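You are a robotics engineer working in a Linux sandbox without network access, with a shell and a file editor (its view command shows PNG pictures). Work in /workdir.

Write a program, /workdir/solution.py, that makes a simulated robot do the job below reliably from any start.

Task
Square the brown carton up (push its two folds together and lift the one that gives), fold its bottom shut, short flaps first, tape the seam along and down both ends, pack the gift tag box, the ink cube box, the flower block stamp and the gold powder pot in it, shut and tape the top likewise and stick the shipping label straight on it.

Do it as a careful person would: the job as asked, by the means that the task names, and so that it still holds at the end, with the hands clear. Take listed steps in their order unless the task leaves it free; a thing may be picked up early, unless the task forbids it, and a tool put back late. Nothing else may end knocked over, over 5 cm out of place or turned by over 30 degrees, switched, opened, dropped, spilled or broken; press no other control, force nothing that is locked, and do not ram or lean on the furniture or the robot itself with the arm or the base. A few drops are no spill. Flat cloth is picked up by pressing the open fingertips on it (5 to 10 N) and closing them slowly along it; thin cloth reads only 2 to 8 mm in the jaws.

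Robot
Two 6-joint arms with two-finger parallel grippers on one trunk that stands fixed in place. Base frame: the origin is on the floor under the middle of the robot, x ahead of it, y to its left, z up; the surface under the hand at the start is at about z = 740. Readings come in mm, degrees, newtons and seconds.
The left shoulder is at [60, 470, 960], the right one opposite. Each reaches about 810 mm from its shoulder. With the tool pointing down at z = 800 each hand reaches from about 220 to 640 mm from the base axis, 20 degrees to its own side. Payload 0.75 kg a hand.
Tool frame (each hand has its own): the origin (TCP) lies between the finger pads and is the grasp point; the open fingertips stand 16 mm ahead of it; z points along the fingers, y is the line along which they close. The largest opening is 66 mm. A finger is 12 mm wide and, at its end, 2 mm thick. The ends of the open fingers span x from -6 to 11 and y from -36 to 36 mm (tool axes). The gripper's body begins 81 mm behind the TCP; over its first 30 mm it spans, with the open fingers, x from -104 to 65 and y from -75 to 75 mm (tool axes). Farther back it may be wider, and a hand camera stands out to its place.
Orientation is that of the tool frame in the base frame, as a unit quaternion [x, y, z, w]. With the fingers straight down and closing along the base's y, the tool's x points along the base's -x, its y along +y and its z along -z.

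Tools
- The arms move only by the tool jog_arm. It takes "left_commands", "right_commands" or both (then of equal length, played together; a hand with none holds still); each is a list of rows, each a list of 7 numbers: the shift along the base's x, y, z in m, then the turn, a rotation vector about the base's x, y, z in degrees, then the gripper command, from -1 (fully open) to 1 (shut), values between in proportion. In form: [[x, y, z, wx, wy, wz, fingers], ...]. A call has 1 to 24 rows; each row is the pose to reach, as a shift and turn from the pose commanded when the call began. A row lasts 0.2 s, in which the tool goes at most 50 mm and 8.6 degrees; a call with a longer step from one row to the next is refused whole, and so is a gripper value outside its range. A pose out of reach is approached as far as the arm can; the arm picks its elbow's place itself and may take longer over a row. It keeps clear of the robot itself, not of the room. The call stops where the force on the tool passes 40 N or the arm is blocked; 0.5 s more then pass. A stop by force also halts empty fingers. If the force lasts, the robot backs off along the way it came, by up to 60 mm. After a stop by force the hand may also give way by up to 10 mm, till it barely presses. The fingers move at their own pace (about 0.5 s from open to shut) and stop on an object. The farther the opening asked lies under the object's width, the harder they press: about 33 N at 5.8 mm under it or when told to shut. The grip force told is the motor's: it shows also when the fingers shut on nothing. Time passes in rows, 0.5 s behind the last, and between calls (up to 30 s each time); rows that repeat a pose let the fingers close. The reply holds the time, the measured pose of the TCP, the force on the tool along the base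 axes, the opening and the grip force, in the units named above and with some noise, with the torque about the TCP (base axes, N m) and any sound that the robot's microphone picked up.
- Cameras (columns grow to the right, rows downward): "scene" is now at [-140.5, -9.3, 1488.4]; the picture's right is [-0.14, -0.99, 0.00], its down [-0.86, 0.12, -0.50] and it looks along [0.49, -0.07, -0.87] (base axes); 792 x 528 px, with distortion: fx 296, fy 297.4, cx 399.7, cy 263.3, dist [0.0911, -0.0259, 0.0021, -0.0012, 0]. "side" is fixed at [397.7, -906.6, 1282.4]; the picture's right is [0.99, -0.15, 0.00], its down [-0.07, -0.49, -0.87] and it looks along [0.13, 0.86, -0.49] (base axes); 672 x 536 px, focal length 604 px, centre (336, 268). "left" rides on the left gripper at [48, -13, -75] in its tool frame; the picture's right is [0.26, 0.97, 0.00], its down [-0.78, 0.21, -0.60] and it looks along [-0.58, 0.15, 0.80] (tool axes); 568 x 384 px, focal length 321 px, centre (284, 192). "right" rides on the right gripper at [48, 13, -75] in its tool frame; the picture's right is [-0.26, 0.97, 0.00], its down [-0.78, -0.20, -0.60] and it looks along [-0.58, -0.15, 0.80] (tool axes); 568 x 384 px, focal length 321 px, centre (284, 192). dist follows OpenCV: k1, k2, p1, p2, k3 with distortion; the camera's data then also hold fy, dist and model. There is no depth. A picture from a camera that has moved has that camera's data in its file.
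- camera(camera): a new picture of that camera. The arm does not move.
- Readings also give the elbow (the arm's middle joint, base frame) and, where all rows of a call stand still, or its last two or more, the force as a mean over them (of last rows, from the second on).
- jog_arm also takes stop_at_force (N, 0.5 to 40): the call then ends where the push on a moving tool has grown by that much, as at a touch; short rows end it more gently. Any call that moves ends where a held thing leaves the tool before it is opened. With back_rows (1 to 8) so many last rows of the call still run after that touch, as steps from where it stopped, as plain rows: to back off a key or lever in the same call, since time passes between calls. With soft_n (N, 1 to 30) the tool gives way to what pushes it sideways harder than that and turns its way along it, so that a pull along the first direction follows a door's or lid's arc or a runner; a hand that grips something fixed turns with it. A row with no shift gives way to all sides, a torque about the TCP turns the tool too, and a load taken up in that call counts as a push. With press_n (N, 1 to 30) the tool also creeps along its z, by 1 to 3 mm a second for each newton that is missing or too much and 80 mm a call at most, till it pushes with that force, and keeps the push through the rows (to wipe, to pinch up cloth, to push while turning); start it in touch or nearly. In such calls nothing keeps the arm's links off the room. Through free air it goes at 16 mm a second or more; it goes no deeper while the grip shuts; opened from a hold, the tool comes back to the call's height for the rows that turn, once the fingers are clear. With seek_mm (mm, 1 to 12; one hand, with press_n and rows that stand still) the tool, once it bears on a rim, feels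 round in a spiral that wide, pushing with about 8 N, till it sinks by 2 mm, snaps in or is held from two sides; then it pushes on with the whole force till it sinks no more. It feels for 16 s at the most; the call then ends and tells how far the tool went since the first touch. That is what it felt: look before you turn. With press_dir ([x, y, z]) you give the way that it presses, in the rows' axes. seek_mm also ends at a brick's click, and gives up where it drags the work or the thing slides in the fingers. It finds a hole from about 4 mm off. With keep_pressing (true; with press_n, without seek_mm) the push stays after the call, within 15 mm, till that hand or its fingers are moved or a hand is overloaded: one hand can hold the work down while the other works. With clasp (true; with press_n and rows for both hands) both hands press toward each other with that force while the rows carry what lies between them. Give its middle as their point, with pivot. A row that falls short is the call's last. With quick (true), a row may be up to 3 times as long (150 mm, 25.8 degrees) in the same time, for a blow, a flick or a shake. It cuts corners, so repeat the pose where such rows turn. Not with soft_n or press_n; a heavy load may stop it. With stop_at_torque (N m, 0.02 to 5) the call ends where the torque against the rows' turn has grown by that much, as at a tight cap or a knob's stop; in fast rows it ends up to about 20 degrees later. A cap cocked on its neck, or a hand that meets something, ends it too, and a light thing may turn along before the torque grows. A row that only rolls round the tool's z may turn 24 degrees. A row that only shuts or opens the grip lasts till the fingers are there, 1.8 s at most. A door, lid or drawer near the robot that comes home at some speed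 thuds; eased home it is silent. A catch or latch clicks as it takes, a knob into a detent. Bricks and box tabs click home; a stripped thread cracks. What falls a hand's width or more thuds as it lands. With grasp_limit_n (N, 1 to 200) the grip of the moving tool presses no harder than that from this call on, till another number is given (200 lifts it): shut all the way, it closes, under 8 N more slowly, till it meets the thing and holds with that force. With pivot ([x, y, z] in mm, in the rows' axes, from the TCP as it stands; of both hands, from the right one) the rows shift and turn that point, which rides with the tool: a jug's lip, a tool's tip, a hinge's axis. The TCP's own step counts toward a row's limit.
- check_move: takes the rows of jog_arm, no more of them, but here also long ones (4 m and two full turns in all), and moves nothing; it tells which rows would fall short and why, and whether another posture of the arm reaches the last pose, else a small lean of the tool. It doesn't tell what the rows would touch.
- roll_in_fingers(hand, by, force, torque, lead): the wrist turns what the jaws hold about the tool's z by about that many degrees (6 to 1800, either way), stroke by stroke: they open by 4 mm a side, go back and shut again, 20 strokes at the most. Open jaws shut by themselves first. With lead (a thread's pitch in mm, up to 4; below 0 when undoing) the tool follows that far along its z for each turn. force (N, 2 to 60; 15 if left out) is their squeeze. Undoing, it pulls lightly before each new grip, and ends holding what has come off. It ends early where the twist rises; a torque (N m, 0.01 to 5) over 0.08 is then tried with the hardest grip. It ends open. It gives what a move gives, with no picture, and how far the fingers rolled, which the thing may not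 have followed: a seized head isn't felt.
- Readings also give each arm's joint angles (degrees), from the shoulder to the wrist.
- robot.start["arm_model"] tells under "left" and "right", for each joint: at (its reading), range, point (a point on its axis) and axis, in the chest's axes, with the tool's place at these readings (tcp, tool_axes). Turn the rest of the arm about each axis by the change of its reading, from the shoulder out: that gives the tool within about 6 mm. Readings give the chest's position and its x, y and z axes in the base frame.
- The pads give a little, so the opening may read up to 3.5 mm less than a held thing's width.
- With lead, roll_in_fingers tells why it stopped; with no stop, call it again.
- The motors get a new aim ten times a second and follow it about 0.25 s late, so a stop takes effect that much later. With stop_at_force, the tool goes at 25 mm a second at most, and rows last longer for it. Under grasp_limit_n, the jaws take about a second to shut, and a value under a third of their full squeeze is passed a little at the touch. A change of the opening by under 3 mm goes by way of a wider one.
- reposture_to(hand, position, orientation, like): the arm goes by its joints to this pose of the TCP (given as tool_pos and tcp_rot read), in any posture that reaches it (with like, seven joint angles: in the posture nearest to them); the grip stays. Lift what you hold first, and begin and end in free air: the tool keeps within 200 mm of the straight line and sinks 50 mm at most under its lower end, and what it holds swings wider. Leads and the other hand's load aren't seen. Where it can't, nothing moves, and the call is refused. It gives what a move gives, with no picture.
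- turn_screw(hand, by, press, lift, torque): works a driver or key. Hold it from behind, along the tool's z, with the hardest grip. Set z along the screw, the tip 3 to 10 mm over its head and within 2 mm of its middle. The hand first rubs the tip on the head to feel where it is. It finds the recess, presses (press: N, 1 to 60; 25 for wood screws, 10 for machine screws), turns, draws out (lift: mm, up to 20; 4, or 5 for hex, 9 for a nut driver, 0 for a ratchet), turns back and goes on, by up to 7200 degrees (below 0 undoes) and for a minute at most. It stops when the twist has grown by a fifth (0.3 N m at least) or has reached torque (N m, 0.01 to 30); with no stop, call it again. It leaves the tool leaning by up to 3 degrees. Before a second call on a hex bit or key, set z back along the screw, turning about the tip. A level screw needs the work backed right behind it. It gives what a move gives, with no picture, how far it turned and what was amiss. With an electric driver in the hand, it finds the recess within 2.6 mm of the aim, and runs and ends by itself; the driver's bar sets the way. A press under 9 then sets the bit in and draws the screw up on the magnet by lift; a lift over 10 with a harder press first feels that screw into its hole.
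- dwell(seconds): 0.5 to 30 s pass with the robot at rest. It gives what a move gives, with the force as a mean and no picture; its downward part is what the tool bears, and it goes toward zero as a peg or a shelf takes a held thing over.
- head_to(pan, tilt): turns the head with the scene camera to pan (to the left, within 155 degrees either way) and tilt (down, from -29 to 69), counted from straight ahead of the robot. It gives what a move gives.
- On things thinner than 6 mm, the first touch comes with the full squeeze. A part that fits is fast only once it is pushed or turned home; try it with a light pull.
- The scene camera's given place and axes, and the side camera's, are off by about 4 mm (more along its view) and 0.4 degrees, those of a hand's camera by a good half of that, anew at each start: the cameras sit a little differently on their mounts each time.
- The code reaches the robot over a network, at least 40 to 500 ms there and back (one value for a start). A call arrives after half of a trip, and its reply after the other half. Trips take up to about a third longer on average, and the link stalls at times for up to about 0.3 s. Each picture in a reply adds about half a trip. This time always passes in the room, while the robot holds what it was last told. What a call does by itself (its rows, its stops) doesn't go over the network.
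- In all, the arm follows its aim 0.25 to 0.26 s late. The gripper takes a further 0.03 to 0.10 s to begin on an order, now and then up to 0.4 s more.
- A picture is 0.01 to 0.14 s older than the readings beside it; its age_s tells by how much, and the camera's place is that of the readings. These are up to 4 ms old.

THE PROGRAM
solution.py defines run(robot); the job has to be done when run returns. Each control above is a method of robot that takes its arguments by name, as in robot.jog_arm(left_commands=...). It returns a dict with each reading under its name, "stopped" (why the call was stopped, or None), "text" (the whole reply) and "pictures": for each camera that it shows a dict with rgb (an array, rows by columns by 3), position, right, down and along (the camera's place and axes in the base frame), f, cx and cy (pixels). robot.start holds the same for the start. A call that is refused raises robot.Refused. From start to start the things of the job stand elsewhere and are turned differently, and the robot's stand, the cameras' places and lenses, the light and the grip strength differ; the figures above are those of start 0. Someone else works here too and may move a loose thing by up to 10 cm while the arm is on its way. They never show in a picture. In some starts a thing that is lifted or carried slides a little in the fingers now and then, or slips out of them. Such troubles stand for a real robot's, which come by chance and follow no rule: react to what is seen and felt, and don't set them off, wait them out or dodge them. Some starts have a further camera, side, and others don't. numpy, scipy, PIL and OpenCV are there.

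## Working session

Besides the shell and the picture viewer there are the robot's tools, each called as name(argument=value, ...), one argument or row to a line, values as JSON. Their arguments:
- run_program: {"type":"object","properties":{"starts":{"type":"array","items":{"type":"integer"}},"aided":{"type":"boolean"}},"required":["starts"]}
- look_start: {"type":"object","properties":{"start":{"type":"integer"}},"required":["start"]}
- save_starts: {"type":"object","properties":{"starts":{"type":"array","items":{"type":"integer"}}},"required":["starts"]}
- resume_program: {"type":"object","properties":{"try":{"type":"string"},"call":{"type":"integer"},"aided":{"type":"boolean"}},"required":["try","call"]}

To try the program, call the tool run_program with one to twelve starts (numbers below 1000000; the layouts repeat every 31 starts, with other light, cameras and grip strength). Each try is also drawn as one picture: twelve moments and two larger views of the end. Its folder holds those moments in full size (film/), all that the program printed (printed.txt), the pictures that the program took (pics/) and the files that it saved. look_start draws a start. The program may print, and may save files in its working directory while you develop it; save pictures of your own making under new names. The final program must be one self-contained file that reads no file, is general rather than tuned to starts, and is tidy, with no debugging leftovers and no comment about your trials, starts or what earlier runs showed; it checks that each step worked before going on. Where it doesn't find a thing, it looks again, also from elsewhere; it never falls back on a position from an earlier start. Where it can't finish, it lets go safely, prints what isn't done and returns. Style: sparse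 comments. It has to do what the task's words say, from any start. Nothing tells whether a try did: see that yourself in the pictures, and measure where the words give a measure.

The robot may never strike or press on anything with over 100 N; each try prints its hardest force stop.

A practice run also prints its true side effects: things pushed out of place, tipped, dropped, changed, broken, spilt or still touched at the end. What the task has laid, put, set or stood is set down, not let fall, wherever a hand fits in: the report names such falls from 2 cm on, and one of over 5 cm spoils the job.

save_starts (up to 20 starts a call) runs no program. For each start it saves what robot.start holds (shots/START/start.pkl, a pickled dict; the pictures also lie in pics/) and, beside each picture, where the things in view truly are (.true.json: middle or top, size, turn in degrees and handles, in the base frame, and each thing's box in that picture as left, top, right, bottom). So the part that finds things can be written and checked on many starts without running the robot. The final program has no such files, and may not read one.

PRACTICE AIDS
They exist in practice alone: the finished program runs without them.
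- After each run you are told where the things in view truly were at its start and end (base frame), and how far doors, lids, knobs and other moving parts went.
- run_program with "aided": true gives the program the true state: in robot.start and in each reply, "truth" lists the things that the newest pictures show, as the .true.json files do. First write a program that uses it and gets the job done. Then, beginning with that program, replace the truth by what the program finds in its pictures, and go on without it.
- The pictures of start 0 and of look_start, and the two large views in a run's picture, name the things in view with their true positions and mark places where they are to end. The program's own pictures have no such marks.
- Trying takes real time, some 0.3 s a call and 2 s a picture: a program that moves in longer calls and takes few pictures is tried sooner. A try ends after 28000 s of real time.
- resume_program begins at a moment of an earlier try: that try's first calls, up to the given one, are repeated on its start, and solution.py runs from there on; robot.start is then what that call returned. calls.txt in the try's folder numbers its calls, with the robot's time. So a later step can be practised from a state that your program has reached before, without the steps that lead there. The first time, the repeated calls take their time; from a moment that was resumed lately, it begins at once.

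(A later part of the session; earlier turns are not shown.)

run_program(
  starts=[105,147,48,51,53,55,59,60,72,67,88,92],
  aided=true,
)

```text
start 105: the program ran to its end; ended at 2654 s after 801 calls; force stops 0; side effects: wc carton back top is still touched; wc carton front top is still touched; wc gun is still touched; picture: runs/072_start105/film.png
truly, at the start (base frame, mm): gift tag box middle [504.0, 379.0, 763.0], turned -106.0 degrees; brown carton inside top [314.0, 142.0, 818.0], turned -103.0 degrees; ink cube box middle [437.0, 398.0, 761.0], turned -106.0 degrees; flower block stamp middle [575.0, 358.0, 761.0], turned -106.0 degrees; gold powder pot middle [644.0, 339.0, 768.0], turned -106.0 degrees; shipping label middle [361.0, -404.0, 815.0], turned -87.0 degrees; brown carton back wall middle [318.0, -13.0, 751.0], turned to 178.0 degrees (shut 90.0, open 0.0); brown carton back bottom flap middle [236.0, 7.0, 751.0], turned to 0.0 degrees (shut 90.0, open 0.0); brown carton right wall middle [311.0, -42.0, 744.0], turned to 2.0 degrees (shut 90.0, open 0.0); brown carton right bottom flap middle [233.0, -23.0, 744.0], turned to -0.0 degrees (shut 90.0, open 0.0); brown carton back top flap middle [399.0, -32.0, 751.0], turned to 0.0 degrees (shut 90.0, open 0.0); brown carton right top flap middle [389.0, -61.0, 744.0], turned to -0.0 degrees (shut 90.0, open 0.0); brown carton front bottom flap middle [271.0, 153.0, 742.0], turned to 0.0 degrees (shut 90.0, open 0.0); brown carton left wall middle [360.0, 162.0, 748.0], turned to 2.0 degrees (shut 90.0, open 0.0); brown carton left bottom flap middle [282.0, 181.0, 748.0], turned to 0.0 degrees (shut 90.0, open 0.0); brown carton front top flap middle [434.0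, 113.0, 742.0], turned to 0.0 degrees (shut 90.0, open 0.0)
truly, at the end (base frame, mm): brown carton middle [465.0, -27.0, 787.0], turned -35.0 degrees; gift tag box middle [382.0, -41.0, 762.0], turned 143.0 degrees; brown carton inside top [420.0, -90.0, 748.0], turned -35.0 degrees; gold powder pot middle [362.0, -97.0, 767.0], turned 142.0 degrees; shipping label middle [361.0, -404.0, 815.0], turned -87.0 degrees; brown carton left top flap middle [365.0, -50.0, 829.0], turned to 90.0 degrees (shut 90.0, open 0.0); teal tape gun middle [591.0, -207.0, 1034.0], turned -29.0 degrees; brown carton back top flap middle [399.0, -122.0, 833.0], turned to 90.3 degrees (shut 90.0, open 0.0); brown carton front top flap middle [443.0, -58.0, 833.0], turned to 90.3 degrees (shut 90.0, open 0.0); brown carton left wall middle [333.0, -29.0, 787.0], turned to 89.5 degrees (shut 90.0, open 0.0); brown carton left bottom flap middle [365.0, -50.0, 745.0], turned to 89.7 degrees (shut 90.0, open 0.0); brown carton back wall middle [377.0, -153.0, 787.0], turned to 90.5 degrees (shut 90.0, open 0.0); brown carton right top flap middle [477.0, -130.0, 829.0], turned to 90.0 degrees (shut 90.0, open 0.0); brown carton right wall middle [508.0, -152.0, 787.0], turned to 89.5 degrees (shut 90.0, open 0.0); carton leaflet middle [741.0, -64.0, 873.0], turned -87.0 degrees; label feeder middle [387.0, -402.0, 777.0], turned -87.0 degrees
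truly, parts that move: brown carton back wall turns from 90 (shut) to 0 (open) degrees: 178 at the start, 45 to 178 on the way, 90.5 at the end; brown carton back bottom flap turns from 90 (shut) to 0 (open) degrees: 0 at the start, -4.9 to 90.3 on the way, 90 at the end; brown carton right wall turns from 90 (shut) to 0 (open) degrees: 2 at the start, 2 to 135 on the way, 89.5 at the end; brown carton right bottom flap turns from 90 (shut) to 0 (open) degrees: -0 at the start, -0.1 to 120.3 on the way, 89.7 at the end; brown carton back top flap turns from 90 (shut) to 0 (open) degrees: 0 at the start, -99.9 to 90.3 on the way, 90.3 at the end; brown carton right top flap turns from 90 (shut) to 0 (open) degrees: -0 at the start, -103.9 to 123.5 on the way, 90 at the end; brown carton front bottom flap turns from 90 (shut) to 0 (open) degrees: 0 at the start, -0.2 to 90.3 on the way, 90 at the end; brown carton left wall turns from 90 (shut) to 0 (open) degrees: 2 at the start, 2 to 135 on the way, 89.5 at the end

start 147: the program ran to its end; ended at 1180 s after 511 calls; force stops 0; side effects: none; picture: runs/072_start147/film.png
truly, at the start (base frame, mm): brown carton middle [427.0, 197.0, 742.0], turned -90.0 degrees; gift tag box middle [411.0, 442.0, 763.0], turned -101.0 degrees; brown carton inside top [388.0, 197.0, 818.0], turned -90.0 degrees; ink cube box middle [342.0, 454.0, 761.0], turned -101.0 degrees; flower block stamp middle [484.0, 428.0, 761.0], turned -101.0 degrees; gold powder pot middle [555.0, 415.0, 768.0], turned -101.0 degrees; shipping label middle [363.0, -341.0, 815.0], turned -83.0 degrees; brown carton back bottom flap middle [343.0, 47.0, 751.0], turned to 0.0 degrees (shut 90.0, open 0.0); brown carton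 right bottom flap middle [347.0, 17.0, 744.0], turned to -0.0 degrees (shut 90.0, open 0.0); brown carton back wall middle [427.0, 47.0, 751.0], turned to 178.0 degrees (shut 90.0, open 0.0); brown carton front bottom flap middle [344.0, 197.0, 742.0], turned to 0.1 degrees (shut 90.0, open 0.0); brown carton left bottom flap middle [348.0, 227.0, 748.0], turned to 0.0 degrees (shut 90.0, open 0.0); brown carton back top flap middle [511.0, 47.0, 751.0], turned to 0.0 degrees (shut 90.0, open 0.0); brown carton left wall middle [427.0, 227.0, 748.0], turned to 2.0 degrees (shut 90.0, open 0.0); order board middle [449.0, 435.0, 744.0], turned -101.0 degrees; teal tape gun middle [416.0, -173.0, 769.0], turned 4.0 degrees
truly, at the end (base frame, mm): brown carton middle [521.0, 94.0, 787.0], turned -70.0 degrees; gift tag box middle [445.0, 130.0, 762.0], turned 110.0 degrees; ink cube box middle [444.0, 17.0, 760.0], turned 109.0 degrees; flower block stamp middle [501.0, 47.0, 761.0], turned -159.0 degrees; gold powder pot middle [391.0, 94.0, 768.0], turned 108.0 degrees; shipping label middle [425.0, 61.0, 835.0], turned 19.0 degrees; label feeder middle [389.0, -338.0, 777.0], turned -83.0 degrees; order board middle [448.0, 435.0, 744.0], turned -101.0 degrees; purple napkin middle [620.0, -485.0, 766.0], its own corners [[522.0, -417.0, 747.0], [578.0, -504.0, 793.0], [692.0, -542.0, 769.0], [675.0, -417.0, 754.0]], 29% lying open; teal napkin middle [622.0, 604.0, 764.0], its own corners [[545.0, 673.0, 744.0], [537.0, 550.0, 769.0], [699.0, 547.0, 753.0], [710.0, 673.0, 773.0]], 31% lying open
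truly, parts that move: brown carton back bottom flap turns from 90 (shut) to 0 (open) degrees: 0 at the start, -2.3 to 90.3 on the way, 90 at the end; brown carton right bottom flap turns from 90 (shut) to 0 (open) degrees: -0 at the start, -0.7 to 122 on the way, 89.7 at the end; brown carton back wall turns from 90 (shut) to 0 (open) degrees: 178 at the start, 45 to 178 on the way, 90.7 at the end; brown carton front bottom flap turns from 90 (shut) to 0 (open) degrees: 0.1 at the start, -1.5 to 90.3 on the way, 90 at the end; brown carton left bottom flap turns from 90 (shut) to 0 (open) degrees: 0 at the start, -0.2 to 120.6 on the way, 89.7 at the end; brown carton back top flap turns from 90 (shut) to 0 (open) degrees: 0 at the start, -102.6 to 90.3 on the way, 90.2 at the end; brown carton left wall turns from 90 (shut) to 0 (open) degrees: 2 at the start, 2 to 135 on the way, 89.3 at the end; brown carton left top flap turns from 90 (shut) to 0 (open) degrees: 0 at the start, -105.4 to 116.6 on the way, 89.9 at the end

start 48: the program ran to its end; ended at 1318 s after 511 calls; force stops 0; side effects: none; picture: runs/072_start48/film.png
truly, at the start (base frame, mm): gift tag box middle [563.0, 390.0, 763.0], turned 88.0 degrees; brown carton inside top [313.0, 153.0, 818.0], turned -79.0 degrees; ink cube box middle [633.0, 387.0, 761.0], turned 88.0 degrees; flower block stamp middle [489.0, 392.0, 761.0], turned 88.0 degrees; gold powder pot middle [417.0, 395.0, 768.0], turned 88.0 degrees; shipping label middle [395.0, -353.0, 815.0], turned -112.0 degrees; brown carton back bottom flap middle [298.0, -3.0, 751.0], turned to 0.0 degrees (shut 90.0, open 0.0); brown carton right bottom flap middle [307.0, -32.0, 744.0], turned to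 -0.0 degrees (shut 90.0, open 0.0); brown carton back wall middle [380.0, 13.0, 751.0], turned to 178.0 degrees (shut 90.0, open 0.0); brown carton right wall middle [386.0, -17.0, 744.0], turned to 2.0 degrees (shut 90.0, open 0.0); brown carton front bottom flap middle [269.0, 144.0, 742.0], turned to 0.0 degrees (shut 90.0, open 0.0); brown carton left bottom flap middle [267.0, 174.0, 748.0], turned to 0.0 degrees (shut 90.0, open 0.0); brown carton left wall middle [346.0, 190.0, 748.0], turned to 2.0 degrees (shut 90.0, open 0.0); brown carton back top flap middle [462.0, 29.0, 751.0], turned to 0.0 degrees (shut 90.0, open 0.0); brown carton front top flap middle [434.0, 176.0, 742.0], turned to 0.0 degrees (shut 90.0, open 0.0); brown carton left top flap middle [424.0, 205.0, 748.0], turned to 0.0 degrees (shut 90.0, open 0.0)
truly, at the end (base frame, mm): gift tag box middle [420.0, 84.0, 762.0], turned 99.0 degrees; brown carton inside top [413.0, 26.0, 748.0], turned -80.0 degrees; ink cube box middle [399.0, -23.0, 760.0], turned 99.0 degrees; flower block stamp middle [462.0, -8.0, 761.0], turned -172.0 degrees; gold powder pot middle [366.0, 64.0, 768.0], turned -78.0 degrees; shipping label middle [385.0, 19.0, 835.0], turned 9.0 degrees; label feeder middle [419.0, -363.0, 777.0], turned -112.0 degrees; order board middle [525.0, 391.0, 744.0], turned 88.0 degrees; purple napkin middle [620.0, -485.0, 766.0], its own corners [[522.0, -417.0, 747.0], [578.0, -504.0, 793.0], [692.0, -542.0, 769.0], [675.0, -417.0, 754.0]], 29% lying open; teal napkin middle [622.0, 604.0, 764.0], its own corners [[545.0, 673.0, 744.0], [537.0, 550.0, 769.0], [699.0, 547.0, 753.0], [710.0, 673.0, 773.0]], 31% lying open
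truly, parts that move: brown carton back bottom flap turns from 90 (shut) to 0 (open) degrees: 0 at the start, -2.5 to 90.4 on the way, 90 at the end; brown carton right bottom flap turns from 90 (shut) to 0 (open) degrees: -0 at the start, -0.1 to 119.8 on the way, 89.7 at the end; brown carton back wall turns from 90 (shut) to 0 (open) degrees: 178 at the start, 45 to 178 on the way, 90.3 at the end; brown carton right wall turns from 90 (shut) to 0 (open) degrees: 2 at the start, 2 to 135 on the way, 89.7 at the end; brown carton front bottom flap turns from 90 (shut) to 0 (open) degrees: 0 at the start, -1.2 to 90.3 on the way, 90 at the end; brown carton left bottom flap turns from 90 (shut) to 0 (open) degrees: 0 at the start, -0.3 to 124.2 on the way, 89.7 at the end; brown carton left wall turns from 90 (shut) to 0 (open) degrees: 2 at the start, 2 to 135 on the way, 89.7 at the end; brown carton back top flap turns from 90 (shut) to 0 (open) degrees: 0 at the start, -98.7 to 90.3 on the way, 90.3 at the end

start 51: the program ran to its end; ended at 1201 s after 490 calls; force stops 0; side effects: none; picture: runs/072_start51/film.png
truly, at the start (base frame, mm): brown carton middle [496.0, 186.0, 742.0], turned -115.0 degrees; gift tag box middle [422.0, 415.0, 763.0], turned -87.0 degrees; brown carton inside top [460.0, 203.0, 818.0], turned -115.0 degrees; ink cube box middle [352.0, 412.0, 761.0], turned -87.0 degrees; flower block stamp middle [496.0, 419.0, 761.0], turned -87.0 degrees; gold powder pot middle [568.0, 423.0, 768.0], turned -87.0 degrees; shipping label middle [460.0, -382.0, 815.0], turned -66.0 degrees; brown carton right bottom flap middle [348.0, 56.0, 744.0], turned to -0.0 degrees (shut 90.0, open 0.0); brown carton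 back bottom flap middle [357.0, 85.0, 751.0], turned to 0.0 degrees (shut 90.0, open 0.0); brown carton right wall middle [421.0, 22.0, 744.0], turned to 2.0 degrees (shut 90.0, open 0.0); brown carton back wall middle [433.0, 50.0, 751.0], turned to 178.0 degrees (shut 90.0, open 0.0); order board middle [460.0, 418.0, 744.0], turned -87.0 degrees; brown carton right top flap middle [494.0, -11.0, 744.0], turned to -0.0 degrees (shut 90.0, open 0.0); brown carton left bottom flap middle [435.0, 247.0, 748.0], turned to 0.0 degrees (shut 90.0, open 0.0); brown carton back top flap middle [510.0, 15.0, 751.0], turned to 0.0 degrees (shut 90.0, open 0.0); brown carton front bottom flap middle [419.0, 221.0, 742.0], turned to 0.0 degrees (shut 90.0, open 0.0)
truly, at the end (base frame, mm): brown carton middle [485.0, 30.0, 787.0], turned -80.0 degrees; gift tag box middle [417.0, 74.0, 762.0], turned -80.0 degrees; brown carton inside top [410.0, 17.0, 748.0], turned -80.0 degrees; ink cube box middle [396.0, -35.0, 760.0], turned -79.0 degrees; flower block stamp middle [458.0, -16.0, 761.0], turned 10.0 degrees; gold powder pot middle [357.0, 52.0, 768.0], turned 99.0 degrees; shipping label middle [378.0, 13.0, 835.0], turned 12.0 degrees; label feeder middle [484.0, -372.0, 777.0], turned -66.0 degrees; order board middle [460.0, 418.0, 744.0], turned -87.0 degrees
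truly, parts that move: brown carton right bottom flap turns from 90 (shut) to 0 (open) degrees: -0 at the start, -0.1 to 118.6 on the way, 89.7 at the end; brown carton back bottom flap turns from 90 (shut) to 0 (open) degrees: 0 at the start, -1.9 to 90.3 on the way, 90 at the end; brown carton right wall turns from 90 (shut) to 0 (open) degrees: 2 at the start, 2 to 135 on the way, 89.5 at the end; brown carton back wall turns from 90 (shut) to 0 (open) degrees: 178 at the start, 45 to 178 on the way, 90.5 at the end; brown carton right top flap turns from 90 (shut) to 0 (open) degrees: -0 at the start, -104.6 to 122.1 on the way, 89.9 at the end; brown carton left bottom flap turns from 90 (shut) to 0 (open) degrees: 0 at the start, -0.3 to 122.2 on the way, 89.7 at the end; brown carton back top flap turns from 90 (shut) to 0 (open) degrees: 0 at the start, -99.5 to 90.3 on the way, 90.2 at the end; brown carton front bottom flap turns from 90 (shut) to 0 (open) degrees: 0 at the start, -0.1 to 90.3 on the way, 90 at the end

start 53: the program ran to its end; ended at 1171 s after 505 calls; force stops 0; side effects: none; picture: runs/072_start53/film.png
truly, at the start (base frame, mm): brown carton middle [440.0, 125.0, 742.0], turned -90.0 degrees; gift tag box middle [387.0, 454.0, 763.0], turned 160.0 degrees; brown carton inside top [400.0, 125.0, 818.0], turned -90.0 degrees; ink cube box middle [411.0, 519.0, 761.0], turned 160.0 degrees; flower block stamp middle [362.0, 384.0, 761.0], turned 160.0 degrees; gold powder pot middle [337.0, 317.0, 768.0], turned 160.0 degrees; shipping label middle [464.0, -395.0, 815.0], turned -90.0 degrees; brown carton back bottom flap middle [356.0, -25.0, 751.0], turned to 0.0 degrees (shut 90.0, open 0.0);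 brown carton right bottom flap middle [360.0, -55.0, 744.0], turned to -0.0 degrees (shut 90.0, open 0.0); brown carton front bottom flap middle [356.0, 125.0, 742.0], turned to 0.0 degrees (shut 90.0, open 0.0); brown carton left bottom flap middle [360.0, 155.0, 748.0], turned to 0.0 degrees (shut 90.0, open 0.0); brown carton back wall middle [440.0, -25.0, 751.0], turned to 178.0 degrees (shut 90.0, open 0.0); brown carton right wall middle [440.0, -55.0, 744.0], turned to 2.0 degrees (shut 90.0, open 0.0); order board middle [374.0, 418.0, 744.0], turned 160.0 degrees; brown carton left wall middle [440.0, 155.0, 748.0], turned to 2.0 degrees (shut 90.0, open 0.0); brown carton back top flap middle [524.0, -25.0, 751.0], turned to 0.0 degrees (shut 90.0, open 0.0)
truly, at the end (base frame, mm): brown carton middle [504.0, 33.0, 787.0], turned -70.0 degrees; gift tag box middle [429.0, 67.0, 762.0], turned 112.0 degrees; brown carton inside top [432.0, 7.0, 748.0], turned -70.0 degrees; ink cube box middle [427.0, -50.0, 760.0], turned 111.0 degrees; flower block stamp middle [486.0, -15.0, 761.0], turned -158.0 degrees; gold powder pot middle [371.0, 33.0, 768.0], turned 25.0 degrees; shipping label middle [407.0, -1.0, 835.0], turned 18.0 degrees; order board middle [374.0, 418.0, 744.0], turned 160.0 degrees; label feeder middle [490.0, -395.0, 777.0], turned -90.0 degrees; teal tape gun middle [453.0, -233.0, 769.0], turned 1.0 degrees; purple napkin middle [670.0, -535.0, 766.0], its own corners [[572.0, -467.0, 747.0], [628.0, -554.0, 793.0], [742.0, -592.0, 769.0], [725.0, -467.0, 754.0]], 29% lying open
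truly, parts that move: brown carton back bottom flap turns from 90 (shut) to 0 (open) degrees: 0 at the start, -2.2 to 90.3 on the way, 90 at the end; brown carton right bottom flap turns from 90 (shut) to 0 (open) degrees: -0 at the start, -0.6 to 118.4 on the way, 89.7 at the end; brown carton front bottom flap turns from 90 (shut) to 0 (open) degrees: 0 at the start, -0.1 to 90.3 on the way, 90 at the end; brown carton left bottom flap turns from 90 (shut) to 0 (open) degrees: 0 at the start, -0.5 to 119.3 on the way, 89.7 at the end; brown carton back wall turns from 90 (shut) to 0 (open) degrees: 178 at the start, 45 to 178 on the way, 90.6 at the end; brown carton right wall turns from 90 (shut) to 0 (open) degrees: 2 at the start, 2 to 135 on the way, 89.4 at the end; brown carton left wall turns from 90 (shut) to 0 (open) degrees: 2 at the start, 2 to 135 on the way, 89.4 at the end; brown carton back top flap turns from 90 (shut) to 0 (open) degrees: 0 at the start, -97.9 to 90.3 on the way, 90.2 at the end

start 55: the program ran to its end; ended at 1378 s after 554 calls; force stops 0; side effects: none; picture: runs/072_start55/film.png
truly, at the start (base frame, mm): gift tag box middle [454.0, 339.0, 763.0], turned -85.0 degrees; brown carton inside top [437.0, 107.0, 818.0], turned -102.0 degrees; ink cube box middle [385.0, 332.0, 761.0], turned -85.0 degrees; flower block stamp middle [528.0, 345.0, 761.0], turned -85.0 degrees; gold powder pot middle [600.0, 352.0, 768.0], turned -85.0 degrees; shipping label middle [458.0, -474.0, 815.0], turned -89.0 degrees; brown carton back bottom flap middle [363.0, -31.0, 751.0], turned to 0.0 degrees (shut 90.0, open 0.0); brown carton right bottom flap middle [361.0, -61.0, 744.0], turned to -0.0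 degrees (shut 90.0, open 0.0); brown carton back wall middle [446.0, -48.0, 751.0], turned to 178.0 degrees (shut 90.0, open 0.0); brown carton right wall middle [439.0, -77.0, 744.0], turned to 2.0 degrees (shut 90.0, open 0.0); order board middle [492.0, 342.0, 744.0], turned -85.0 degrees; brown carton left bottom flap middle [403.0, 145.0, 748.0], turned to 0.0 degrees (shut 90.0, open 0.0); brown carton back top flap middle [528.0, -65.0, 751.0], turned to 0.0 degrees (shut 90.0, open 0.0); brown carton right top flap middle [518.0, -93.0, 744.0], turned to -0.0 degrees (shut 90.0, open 0.0); brown carton front bottom flap middle [394.0, 116.0, 742.0], turned to 0.0 degrees (shut 90.0, open 0.0); brown carton left wall middle [482.0, 129.0, 748.0], turned to 2.0 degrees (shut 90.0, open 0.0)
truly, at the end (base frame, mm): brown carton middle [480.0, 75.0, 787.0], turned -70.0 degrees; ink cube box middle [404.0, -6.0, 760.0], turned -70.0 degrees; gold powder pot middle [350.0, 76.0, 768.0], turned 129.0 degrees; shipping label middle [381.0, 37.0, 835.0], turned 21.0 degrees; label feeder middle [484.0, -474.0, 777.0], turned -89.0 degrees; order board middle [492.0, 342.0, 744.0], turned -85.0 degrees; teal tape gun middle [496.0, -278.0, 769.0], turned 11.0 degrees
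truly, parts that move: brown carton back bottom flap turns from 90 (shut) to 0 (open) degrees: 0 at the start, -2.1 to 90.4 on the way, 90 at the end; brown carton right bottom flap turns from 90 (shut) to 0 (open) degrees: -0 at the start, -0.2 to 118.8 on the way, 89.7 at the end; brown carton back wall turns from 90 (shut) to 0 (open) degrees: 178 at the start, 45 to 178 on the way, 90.6 at the end; brown carton right wall turns from 90 (shut) to 0 (open) degrees: 2 at the start, 2 to 135 on the way, 89.4 at the end; brown carton left bottom flap turns from 90 (shut) to 0 (open) degrees: 0 at the start, -0.3 to 122.9 on the way, 89.7 at the end; brown carton back top flap turns from 90 (shut) to 0 (open) degrees: 0 at the start, -98.1 to 90.3 on the way, 90.3 at the end; brown carton right top flap turns from 90 (shut) to 0 (open) degrees: -0 at the start, -104.7 to 121.3 on the way, 90 at the end; brown carton front bottom flap turns from 90 (shut) to 0 (open) degrees: 0 at the start, -0.6 to 90.3 on the way, 90 at the end

start 59: the program ran to its end; ended at 1289 s after 522 calls; force stops 0; side effects: none; picture: runs/072_start59/film.png
truly, at the start (base frame, mm): brown carton middle [443.0, 176.0, 742.0], turned -101.0 degrees; gift tag box middle [384.0, 516.0, 763.0], turned -168.0 degrees; brown carton inside top [404.0, 184.0, 818.0], turned -101.0 degrees; ink cube box middle [370.0, 585.0, 761.0], turned -168.0 degrees; flower block stamp middle [399.0, 444.0, 761.0], turned -168.0 degrees; gold powder pot middle [414.0, 373.0, 768.0], turned -168.0 degrees; shipping label middle [464.0, -345.0, 815.0], turned -90.0 degrees; brown carton back bottom flap middle [332.0, 45.0, 751.0], turned to 0.0 degrees (shut 90.0, open 0.0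); brown carton right bottom flap middle [330.0, 15.0, 744.0], turned to -0.0 degrees (shut 90.0, open 0.0); brown carton back wall middle [414.0, 29.0, 751.0], turned to 178.0 degrees (shut 90.0, open 0.0); brown carton right wall middle [408.0, -1.0, 744.0], turned to 2.0 degrees (shut 90.0, open 0.0); brown carton front bottom flap middle [361.0, 192.0, 742.0], turned to 0.0 degrees (shut 90.0, open 0.0); brown carton left bottom flap middle [370.0, 221.0, 748.0], turned to 0.0 degrees (shut 90.0, open 0.0); brown carton back top flap middle [496.0, 13.0, 751.0], turned to 0.0 degrees (shut 90.0, open 0.0); brown carton right top flap middle [487.0, -16.0, 744.0], turned to -0.0 degrees (shut 90.0, open 0.0); brown carton left wall middle [449.0, 206.0, 748.0], turned to 2.0 degrees (shut 90.0, open 0.0)
truly, at the end (base frame, mm): brown carton middle [497.0, 35.0, 787.0], turned -70.0 degrees; gift tag box middle [422.0, 69.0, 762.0], turned 110.0 degrees; brown carton inside top [425.0, 8.0, 748.0], turned -70.0 degrees; ink cube box middle [424.0, -45.0, 760.0], turned 112.0 degrees; flower block stamp middle [479.0, -16.0, 761.0], turned -158.0 degrees; gold powder pot middle [370.0, 36.0, 768.0], turned 58.0 degrees; shipping label middle [401.0, -1.0, 835.0], turned 20.0 degrees; order board middle [392.0, 479.0, 744.0], turned -168.0 degrees; label feeder middle [490.0, -345.0, 777.0], turned -90.0 degrees
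truly, parts that move: brown carton back bottom flap turns from 90 (shut) to 0 (open) degrees: 0 at the start, -4.8 to 90.3 on the way, 90 at the end; brown carton right bottom flap turns from 90 (shut) to 0 (open) degrees: -0 at the start, -1.5 to 120.4 on the way, 89.7 at the end; brown carton back wall turns from 90 (shut) to 0 (open) degrees: 178 at the start, 45 to 178 on the way, 90.7 at the end; brown carton right wall turns from 90 (shut) to 0 (open) degrees: 2 at the start, 2 to 135 on the way, 89.3 at the end; brown carton front bottom flap turns from 90 (shut) to 0 (open) degrees: 0 at the start, -1.5 to 90.3 on the way, 90 at the end; brown carton left bottom flap turns from 90 (shut) to 0 (open) degrees: 0 at the start, 0 to 120.5 on the way, 89.7 at the end; brown carton back top flap turns from 90 (shut) to 0 (open) degrees: 0 at the start, -98.9 to 90.3 on the way, 90.2 at the end; brown carton right top flap turns from 90 (shut) to 0 (open) degrees: -0 at the start, -105.4 to 112.9 on the way, 89.9 at the end

start 60: the program ran to its end; ended at 1128 s after 482 calls; force stops 1, the hardest at 47 N; side effects: none; picture: runs/072_start60/film.png
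truly, at the start (base frame, mm): brown carton middle [487.0, 61.0, 742.0], turned -85.0 degrees; gift tag box middle [421.0, 387.0, 763.0], turned 159.0 degrees; brown carton inside top [448.0, 58.0, 818.0], turned -85.0 degrees; ink cube box middle [446.0, 452.0, 761.0], turned 159.0 degrees; flower block stamp middle [395.0, 317.0, 761.0], turned 159.0 degrees; gold powder pot middle [370.0, 250.0, 768.0], turned 159.0 degrees; shipping label middle [516.0, -464.0, 815.0], turned -113.0 degrees; order board middle [408.0, 351.0, 744.0], turned 159.0 degrees; brown carton front bottom flap middle [404.0, 54.0, 742.0], turned to 0.0 degrees (shut 90.0, open 0.0); brown carton back bottom flap middle [416.0, -95.0, 751.0], turned to 0.0 degrees (shut 90.0, open 0.0); brown carton left bottom flap middle [405.0, 85.0, 748.0], turned to 0.0 degrees (shut 90.0, open 0.0); brown carton right bottom flap middle [422.0, -125.0, 744.0], turned to -0.0 degrees (shut 90.0, open 0.0); brown carton back wall middle [499.0, -88.0, 751.0], turned to 178.0 degrees (shut 90.0, open 0.0); brown carton left wall middle [485.0, 91.0, 748.0], turned to 2.0 degrees (shut 90.0, open 0.0); brown carton right wall middle [502.0, -119.0, 744.0], turned to 2.0 degrees (shut 90.0, open 0.0); brown carton left top flap middle [565.0, 97.0, 748.0], turned to 0.0 degrees (shut 90.0, open 0.0)
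truly, at the end (base frame, mm): brown carton middle [500.0, 32.0, 787.0], turned -70.0 degrees; gift tag box middle [424.0, 65.0, 762.0], turned 111.0 degrees; ink cube box middle [425.0, -49.0, 760.0], turned 110.0 degrees; flower block stamp middle [482.0, -19.0, 761.0], turned -160.0 degrees; gold powder pot middle [366.0, 31.0, 768.0], turned 39.0 degrees; shipping label middle [400.0, -1.0, 835.0], turned 20.0 degrees; label feeder middle [540.0, -475.0, 777.0], turned -113.0 degrees; order board middle [408.0, 351.0, 744.0], turned 159.0 degrees; teal tape gun middle [536.0, -291.0, 769.0], turned -3.0 degrees
truly, parts that move: brown carton front bottom flap turns from 90 (shut) to 0 (open) degrees: 0 at the start, -1.7 to 90.3 on the way, 90 at the end; brown carton back bottom flap turns from 90 (shut) to 0 (open) degrees: 0 at the start, -2.2 to 90.3 on the way, 90 at the end; brown carton left bottom flap turns from 90 (shut) to 0 (open) degrees: 0 at the start, -0.3 to 119.3 on the way, 89.7 at the end; brown carton right bottom flap turns from 90 (shut) to 0 (open) degrees: -0 at the start, -0.6 to 121.7 on the way, 89.7 at the end; brown carton back wall turns from 90 (shut) to 0 (open) degrees: 178 at the start, 45 to 178 on the way, 90.4 at the end; brown carton left wall turns from 90 (shut) to 0 (open) degrees: 2 at the start, 2 to 135 on the way, 89.6 at the end; brown carton right wall turns from 90 (shut) to 0 (open) degrees: 2 at the start, 2 to 135 on the way, 89.6 at the end; brown carton left top flap turns from 90 (shut) to 0 (open) degrees: 0 at the start, -104.1 to 116.1 on the way, 89.9 at the end

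start 72: the program ran to its end; ended at 1197 s after 496 calls; force stops 0; side effects: none; picture: runs/072_start72/film.png
truly, at the start (base frame, mm): brown carton middle [371.0, 89.0, 742.0], turned -85.0 degrees; gift tag box middle [451.0, 381.0, 763.0], turned 76.0 degrees; brown carton inside top [332.0, 86.0, 818.0], turned -85.0 degrees; ink cube box middle [519.0, 364.0, 761.0], turned 76.0 degrees; flower block stamp middle [379.0, 398.0, 761.0], turned 76.0 degrees; gold powder pot middle [310.0, 416.0, 768.0], turned 76.0 degrees; shipping label middle [363.0, -406.0, 815.0], turned -99.0 degrees; brown carton back bottom flap middle [302.0, -68.0, 751.0], turned to 0.0 degrees (shut 90.0, open 0.0); brown carton back wall middle [385.0, -60.0, 751.0], turned to 178.0 degrees (shut 90.0, open 0.0); brown carton front bottom flap middle [288.0, 81.0, 742.0], turned to 0.0 degrees (shut 90.0, open 0.0); brown carton left bottom flap middle [289.0, 112.0, 748.0], turned to 0.0 degrees (shut 90.0, open 0.0); brown carton left wall middle [368.0, 119.0, 748.0], turned to 2.0 degrees (shut 90.0, open 0.0); order board middle [414.0, 390.0, 744.0], turned 76.0 degrees; brown carton back top flap middle [469.0, -52.0, 751.0], turned to 0.0 degrees (shut 90.0, open 0.0); brown carton front top flap middle [454.0, 97.0, 742.0], turned to 0.0 degrees (shut 90.0, open 0.0); brown carton left top flap middle [448.0, 127.0, 748.0], turned to 0.0 degrees (shut 90.0, open 0.0)
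truly, at the end (base frame, mm): gift tag box middle [445.0, 67.0, 762.0], turned -69.0 degrees; brown carton inside top [448.0, 5.0, 748.0], turned -69.0 degrees; ink cube box middle [445.0, -45.0, 760.0], turned -69.0 degrees; flower block stamp middle [503.0, -18.0, 761.0], turned -159.0 degrees; gold powder pot middle [390.0, 31.0, 768.0], turned -70.0 degrees; shipping label middle [426.0, -1.0, 835.0], turned 21.0 degrees; label feeder middle [388.0, -410.0, 777.0], turned -99.0 degrees; order board middle [414.0, 390.0, 744.0], turned 76.0 degrees; purple napkin middle [620.0, -535.0, 766.0], its own corners [[522.0, -467.0, 747.0], [578.0, -554.0, 793.0], [692.0, -592.0, 769.0], [675.0, -467.0, 754.0]], 29% lying open; teal napkin middle [622.0, 554.0, 764.0], its own corners [[545.0, 623.0, 744.0], [537.0, 500.0, 769.0], [699.0, 497.0, 753.0], [710.0, 623.0, 773.0]], 31% lying open; teal tape gun middle [430.0, -216.0, 769.0], turned -10.0 degrees
truly, parts that move: brown carton back bottom flap turns from 90 (shut) to 0 (open) degrees: 0 at the start, -2.4 to 90.3 on the way, 90 at the end; brown carton back wall turns from 90 (shut) to 0 (open) degrees: 178 at the start, 45 to 178 on the way, 90.3 at the end; brown carton front bottom flap turns from 90 (shut) to 0 (open) degrees: 0 at the start, -0.1 to 90.3 on the way, 90 at the end; brown carton left bottom flap turns from 90 (shut) to 0 (open) degrees: 0 at the start, -0.4 to 121.5 on the way, 89.7 at the end; brown carton left wall turns from 90 (shut) to 0 (open) degrees: 2 at the start, 2 to 135 on the way, 89.7 at the end; brown carton back top flap turns from 90 (shut) to 0 (open) degrees: 0 at the start, -100.9 to 90.4 on the way, 90.3 at the end; brown carton front top flap turns from 90 (shut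) to 0 (open) degrees: 0 at the start, -91.8 to 90.3 on the way, 90.2 at the end; brown carton left top flap turns from 90 (shut) to 0 (open) degrees: 0 at the start, -103.9 to 116 on the way, 90 at the end

start 67: the program ran to its end; ended at 1172 s after 502 calls; force stops 0; side effects: none; picture: runs/072_start67/film.png
truly, at the start (base frame, mm): brown carton middle [414.0, 180.0, 742.0], turned -122.0 degrees; gift tag box middle [367.0, 461.0, 763.0], turned 15.0 degrees; brown carton inside top [381.0, 201.0, 818.0], turned -122.0 degrees; ink cube box middle [385.0, 393.0, 761.0], turned 15.0 degrees; flower block stamp middle [348.0, 532.0, 761.0], turned 15.0 degrees; gold powder pot middle [329.0, 602.0, 768.0], turned 15.0 degrees; shipping label middle [374.0, -347.0, 815.0], turned -95.0 degrees; brown carton back bottom flap middle [263.0, 98.0, 751.0], turned to 0.0 degrees (shut 90.0, open 0.0); brown carton back wall middle [334.0, 53.0, 751.0], turned to 178.0 degrees (shut 90.0, open 0.0); brown carton right bottom flap middle [251.0, 71.0, 744.0], turned to -0.0 degrees (shut 90.0, open 0.0); brown carton right wall middle [318.0, 28.0, 744.0], turned to 2.0 degrees (shut 90.0, open 0.0); brown carton back top flap middle [405.0, 9.0, 751.0], turned to 0.0 degrees (shut 90.0, open 0.0); brown carton right top flap middle [386.0, -15.0, 744.0], turned to -0.0 degrees (shut 90.0, open 0.0); brown carton front bottom flap middle [344.0, 225.0, 742.0], turned to 0.0 degrees (shut 90.0, open 0.0); brown carton left bottom flap middle [363.0, 248.0, 748.0], turned to 0.0 degrees (shut 90.0, open 0.0); brown carton left wall middle [431.0, 206.0, 748.0], turned to 2.0 degrees (shut 90.0, open 0.0)
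truly, at the end (base frame, mm): brown carton middle [500.0, 55.0, 787.0], turned -70.0 degrees; gift tag box middle [424.0, 89.0, 762.0], turned -70.0 degrees; brown carton inside top [427.0, 30.0, 748.0], turned -70.0 degrees; ink cube box middle [426.0, -26.0, 760.0], turned -70.0 degrees; flower block stamp middle [483.0, 5.0, 761.0], turned 19.0 degrees; gold powder pot middle [368.0, 57.0, 768.0], turned -175.0 degrees; shipping label middle [401.0, 25.0, 835.0], turned 18.0 degrees; order board middle [356.0, 497.0, 744.0], turned 15.0 degrees; label feeder middle [400.0, -349.0, 777.0], turned -95.0 degrees; purple napkin middle [620.0, -485.0, 766.0], its own corners [[522.0, -417.0, 747.0], [578.0, -504.0, 793.0], [692.0, -542.0, 769.0], [675.0, -417.0, 754.0]], 29% lying open; teal napkin middle [622.0, 604.0, 764.0], its own corners [[545.0, 673.0, 744.0], [537.0, 550.0, 769.0], [699.0, 547.0, 753.0], [710.0, 673.0, 773.0]], 31% lying open
truly, parts that move: brown carton back bottom flap turns from 90 (shut) to 0 (open) degrees: 0 at the start, -1.8 to 90.3 on the way, 90 at the end; brown carton back wall turns from 90 (shut) to 0 (open) degrees: 178 at the start, 45 to 178 on the way, 90.5 at the end; brown carton right bottom flap turns from 90 (shut) to 0 (open) degrees: -0 at the start, -0.1 to 119.2 on the way, 89.7 at the end; brown carton right wall turns from 90 (shut) to 0 (open) degrees: 2 at the start, 2 to 135 on the way, 89.5 at the end; brown carton back top flap turns from 90 (shut) to 0 (open) degrees: 0 at the start, -100.7 to 90.3 on the way, 90.2 at the end; brown carton right top flap turns from 90 (shut) to 0 (open) degrees: -0 at the start, -105 to 121.3 on the way, 89.9 at the end; brown carton front bottom flap turns from 90 (shut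) to 0 (open) degrees: 0 at the start, -0.1 to 90.3 on the way, 90 at the end; brown carton left bottom flap turns from 90 (shut) to 0 (open) degrees: 0 at the start, -0.3 to 121 on the way, 89.7 at the end

start 88: the program ran to its end; ended at 1222 s after 523 calls; force stops 0; side effects: none; picture: runs/072_start88/film.png
truly, at the start (base frame, mm): gift tag box middle [361.0, 436.0, 763.0], turned -160.0 degrees; brown carton inside top [301.0, 10.0, 818.0], turned -16.0 degrees; ink cube box middle [337.0, 502.0, 761.0], turned -160.0 degrees; flower block stamp middle [387.0, 367.0, 761.0], turned -160.0 degrees; gold powder pot middle [412.0, 299.0, 768.0], turned -160.0 degrees; shipping label middle [404.0, -452.0, 815.0], turned -111.0 degrees; brown carton left wall middle [283.0, 57.0, 748.0], turned to 2.0 degrees (shut 90.0, open 0.0); brown carton front bottom flap middle [289.0, -32.0, 742.0], turned to 0.0 degrees (shut 90.0, open 0.0); brown carton back wall middle [456.0, 7.0, 751.0], turned to 178.0 degrees (shut 90.0, open 0.0); brown carton left bottom flap middle [261.0, -20.0, 748.0], turned to 0.0 degrees (shut 90.0, open 0.0); brown carton back bottom flap middle [433.0, -73.0, 751.0], turned to 0.0 degrees (shut 90.0, open 0.0); brown carton front top flap middle [335.0, 129.0, 742.0], turned to 0.0 degrees (shut 90.0, open 0.0); brown carton left top flap middle [305.0, 133.0, 748.0], turned to 0.0 degrees (shut 90.0, open 0.0); brown carton right bottom flap middle [463.0, -78.0, 744.0], turned to -0.0 degrees (shut 90.0, open 0.0); brown carton back top flap middle [479.0, 88.0, 751.0], turned to 0.0 degrees (shut 90.0, open 0.0); order board middle [375.0, 401.0, 744.0], turned -160.0 degrees
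truly, at the end (base frame, mm): brown carton middle [487.0, 20.0, 787.0], turned -80.0 degrees; gift tag box middle [420.0, 65.0, 762.0], turned 101.0 degrees; brown carton inside top [412.0, 6.0, 748.0], turned -80.0 degrees; ink cube box middle [400.0, -43.0, 760.0], turned 100.0 degrees; flower block stamp middle [461.0, -28.0, 761.0], turned 10.0 degrees; gold powder pot middle [360.0, 43.0, 768.0], turned 55.0 degrees; shipping label middle [382.0, 3.0, 835.0], turned 9.0 degrees; label feeder middle [429.0, -461.0, 777.0], turned -111.0 degrees; order board middle [374.0, 401.0, 744.0], turned -160.0 degrees; teal tape gun middle [422.0, -271.0, 769.0], turned -8.0 degrees; purple napkin middle [620.0, -585.0, 766.0], its own corners [[522.0, -517.0, 747.0], [578.0, -604.0, 793.0], [692.0, -642.0, 769.0], [675.0, -517.0, 754.0]], 29% lying open; teal napkin middle [622.0, 504.0, 764.0], its own corners [[545.0, 573.0, 744.0], [537.0, 450.0, 769.0], [699.0, 447.0, 753.0], [710.0, 573.0, 773.0]], 31% lying open
truly, parts that move: brown carton left wall turns from 90 (shut) to 0 (open) degrees: 2 at the start, 2 to 135 on the way, 89.7 at the end; brown carton front bottom flap turns from 90 (shut) to 0 (open) degrees: 0 at the start, -1.5 to 90.3 on the way, 90 at the end; brown carton back wall turns from 90 (shut) to 0 (open) degrees: 178 at the start, 45 to 178 on the way, 90.3 at the end; brown carton left bottom flap turns from 90 (shut) to 0 (open) degrees: 0 at the start, -0.5 to 117.9 on the way, 89.7 at the end; brown carton back bottom flap turns from 90 (shut) to 0 (open) degrees: 0 at the start, -2.1 to 90.3 on the way, 90 at the end; brown carton front top flap turns from 90 (shut) to 0 (open) degrees: 0 at the start, -92.3 to 90.3 on the way, 90.2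 at the end; brown carton left top flap turns from 90 (shut) to 0 (open) degrees: 0 at the start, -104.1 to 114 on the way, 89.9 at the end; brown carton right bottom flap turns from 90 (shut) to 0 (open) degrees: -0 at the start, -0.2 to 119.3 on the way, 89.7 at the end

start 92: the program ran to its end; ended at 1734 s after 686 calls; force stops 0; side effects: none; picture: runs/072_start92/film.png
truly, at the start (base frame, mm): gift tag box middle [386.0, 540.0, 763.0], turned 175.0 degrees; brown carton inside top [551.0, 197.0, 818.0], turned 178.0 degrees; ink cube box middle [393.0, 609.0, 761.0], turned 175.0 degrees; flower block stamp middle [380.0, 466.0, 761.0], turned 175.0 degrees; gold powder pot middle [373.0, 394.0, 768.0], turned 175.0 degrees; shipping label middle [395.0, -313.0, 815.0], turned -93.0 degrees; order board middle [383.0, 502.0, 744.0], turned 175.0 degrees; brown carton right top flap middle [368.0, 83.0, 744.0], turned to -0.0 degrees (shut 90.0, open 0.0); brown carton back top flap middle [398.0, 78.0, 751.0], turned to 0.0 degrees (shut 90.0, open 0.0); brown carton back bottom flap middle [403.0, 245.0, 751.0], turned to 0.0 degrees (shut 90.0, open 0.0); brown carton right wall middle [370.0, 162.0, 744.0], turned to 2.0 degrees (shut 90.0, open 0.0); brown carton right bottom flap middle [372.0, 242.0, 744.0], turned to -0.0 degrees (shut 90.0, open 0.0); brown carton back wall middle [400.0, 162.0, 751.0], turned to 178.0 degrees (shut 90.0, open 0.0); teal tape gun middle [446.0, -157.0, 769.0], turned -4.0 degrees; brown carton front bottom flap middle [552.0, 241.0, 742.0], turned to 0.0 degrees (shut 90.0, open 0.0); brown carton left bottom flap middle [582.0, 236.0, 748.0], turned to 0.0 degrees (shut 90.0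, open 0.0)
truly, at the end (base frame, mm): brown carton middle [485.0, 40.0, 787.0], turned -81.0 degrees; gift tag box middle [418.0, 85.0, 762.0], turned 100.0 degrees; ink cube box middle [394.0, -29.0, 760.0], turned 99.0 degrees; flower block stamp middle [457.0, -7.0, 761.0], turned -171.0 degrees; gold powder pot middle [356.0, 62.0, 768.0], turned 12.0 degrees; shipping label middle [376.0, 27.0, 835.0], turned 10.0 degrees; order board middle [383.0, 502.0, 744.0], turned 175.0 degrees; label feeder middle [421.0, -314.0, 777.0], turned -93.0 degrees
truly, parts that move: brown carton right top flap turns from 90 (shut) to 0 (open) degrees: -0 at the start, -105.3 to 121.1 on the way, 89.9 at the end; brown carton back top flap turns from 90 (shut) to 0 (open) degrees: 0 at the start, -100.3 to 90.3 on the way, 90.2 at the end; brown carton back bottom flap turns from 90 (shut) to 0 (open) degrees: 0 at the start, -1.7 to 90.3 on the way, 90 at the end; brown carton right wall turns from 90 (shut) to 0 (open) degrees: 2 at the start, 2 to 135 on the way, 89.4 at the end; brown carton right bottom flap turns from 90 (shut) to 0 (open) degrees: -0 at the start, -0.3 to 121.4 on the way, 89.7 at the end; brown carton back wall turns from 90 (shut) to 0 (open) degrees: 178 at the start, 45 to 178 on the way, 90.6 at the end; brown carton front bottom flap turns from 90 (shut) to 0 (open) degrees: 0 at the start, -1.6 to 90.3 on the way, 90 at the end; brown carton left bottom flap turns from 90 (shut) to 0 (open) degrees: 0 at the start, -0.4 to 121.9 on the way, 89.7 at the end
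```

```bash
cd /workdir; for d in runs/072_*; do echo "== $d"; grep -E "FAILED|GAVE|CRASH|REFUSED|DONE 14|reach" $d/log.txt | sed -E 's/a move was stopped: stopped in//; s/; the commanded pose is now the measured one//; s/ le\[.*//' | cut -c1-200; cat $d/printed.txt | head -3; done; grep -E "cover|hold|DONE" runs/072_start105/log.txt | cut -c1-120;  grep -E "cover" runs/07[12]*/log.txt | awk '{print $1,$NF}' | sed 's/runs.//; s/.log.txt:\S*//' | tr '\n' ' '
```

```text
== runs/072_start105
[146 534s] FAILED square the carton the carton did not open ['square_carton:1703']
[253 1074s] FAILED square the carton the carton did not open ['square_carton:1703']
[360 1585s] FAILED square the carton the carton did not open ['square_carton:1703']
[665 2385s] FAILED pack the goods  row 6 (left hand): the held thing left the tool ['pack_goods:2393', 'take_good:2337', 'go:399', 'move:361', 'play:392']
[801 2654s] CRASH Enough() ['run:2765', 'attempt:2557', 'f:2748', 'tape_seam:2111', 'lay_tape:2063', 'check_hold:2755', 'check_hold:2011', '_dlook:2617', 'look:330', '_gcall:2743']
== runs/072_start147
[511 1179s] DONE 14 stick it on real 2032
== runs/072_start48
[511 1317s] DONE 14 stick it on real 2342
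== runs/072_start51
[490 1200s] DONE 14 stick it on real 2090
== runs/072_start53
[505 1170s] DONE 14 stick it on real 1964
== runs/072_start55
[200 527s] FAILED tape the bottom the tape does not cover the seam ['tape_seam:2113', 'require:27']
[280 742s]   text: right hand out of reach, approached as far as the arm can: row 11 (row 11: the arm would meet the other arm; short by 5.0 mm and 1.0 degrees)
[280 742s] FAILED spread the flaps a move fell short ['spread_flaps:2270', 'travel:933', 'play:396']
[554 1377s] DONE 14 stick it on real 2361
== runs/072_start59
[522 1288s] DONE 14 stick it on real 2175
== runs/072_start60
[188 473s] FAILED put the gun back  row 4 (right hand): the force on the tool passed its limit at 47 N (the readings are from after the stop) ['return_gun:2147', 'put_down:1514', 'go:399', 'move:361',
[482 1126s] DONE 14 stick it on real 1852
== runs/072_start67
[502 1171s] DONE 14 stick it on real 2057
== runs/072_start72
[496 1196s] DONE 14 stick it on real 2054
== runs/072_start88
[523 1221s] DONE 14 stick it on real 2075
== runs/072_start92
[155 432s] FAILED square the carton the carton did not open ['square_carton:1703']
[448 1208s] FAILED pack the goods the ink cube box was not gripped ['pack_goods:2393', 'take_good:2332', 'require:27']
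[686 1734s] DONE 14 stick it on real 2753
[36 56s] DONE 0 find the things real 97
[443 1891s] DONE 1 square the carton real 3202
[456 1920s] DONE 2 stand it up real 3258
[508 2044s] DONE 3 fold the bottom real 3519
[543 2105s] hold [ 0.  -0.   0.1] [0.  1.8 0. ] tilt 91.4 91
[566 2165s] cover 1.0
[566 2165s] DONE 4 tape the bottom real 3796
[582 2200s] DONE 5 put the gun back real 3861
[599 2242s] DONE 6 turn the carton over real 3933
[615 2285s] DONE 7 spread the flaps real 3999
[676 2401s] recover:2535 q0.58 n303 d0 box [419.  20.] y-105 s0 [-57, -54, -54, -45]
[722 2482s] DONE 8 pack the goods real 4324
[773 2599s] DONE 9 fold the top real 4533
[801 2654s] CRASH Enough() ['run:2765', 'attempt:2557', 'f:2748', 'tape_seam:2111', 'lay_tape:2063', 'check_hold:2755', 
071_start116 1.0 071_start116 1.0 071_start116 90] 071_start116 90] 071_start116 90] 071_start32 1.0 071_start32 th90 071_start32 1.0 071_start34 1.0 071_start34 1.0 071_start36 1.0 071_start36 -45] 071_start36 1.0 071_start40 1.0 071_start40 1.0 071_start42 1.0 071_start42 1.0 071_start46 1.0 071_start46 -39] 071_start46 1.0 071_start47 1.0 071_start47 1.0 071_start64 1.0 071_start64 1.0 071_start66 1.0 071_start66 1.0 071_start74 1.0 071_start74 -42] 071_start74 1.0 071_start89 1.0 071_start89 -45] 071_start89 1.0 072_start105 1.0 072_start105 -45] 072_start147 1.0 072_start147 1.0 072_start48 1.0 072_start48 1.0 072_start51 1.0 072_start51 1.0 072_start53 1.0 072_start53 1.0 072_start55 0.8 072_start55 -3] 072_start55 th90 072_start55 1.0 072_start55 0] 072_start55 1.0 072_start59 1.0 072_start59 1.0 072_start60 1.0 072_start60 th90 072_start60 1.0 072_start67 1.0 072_start67 1.0 072_start72 1.0 072_start72 1.0 072_start88 1.0 072_start88 1.0 072_start92 1.0 072_start92 -45] 072_start92 1.0 
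```

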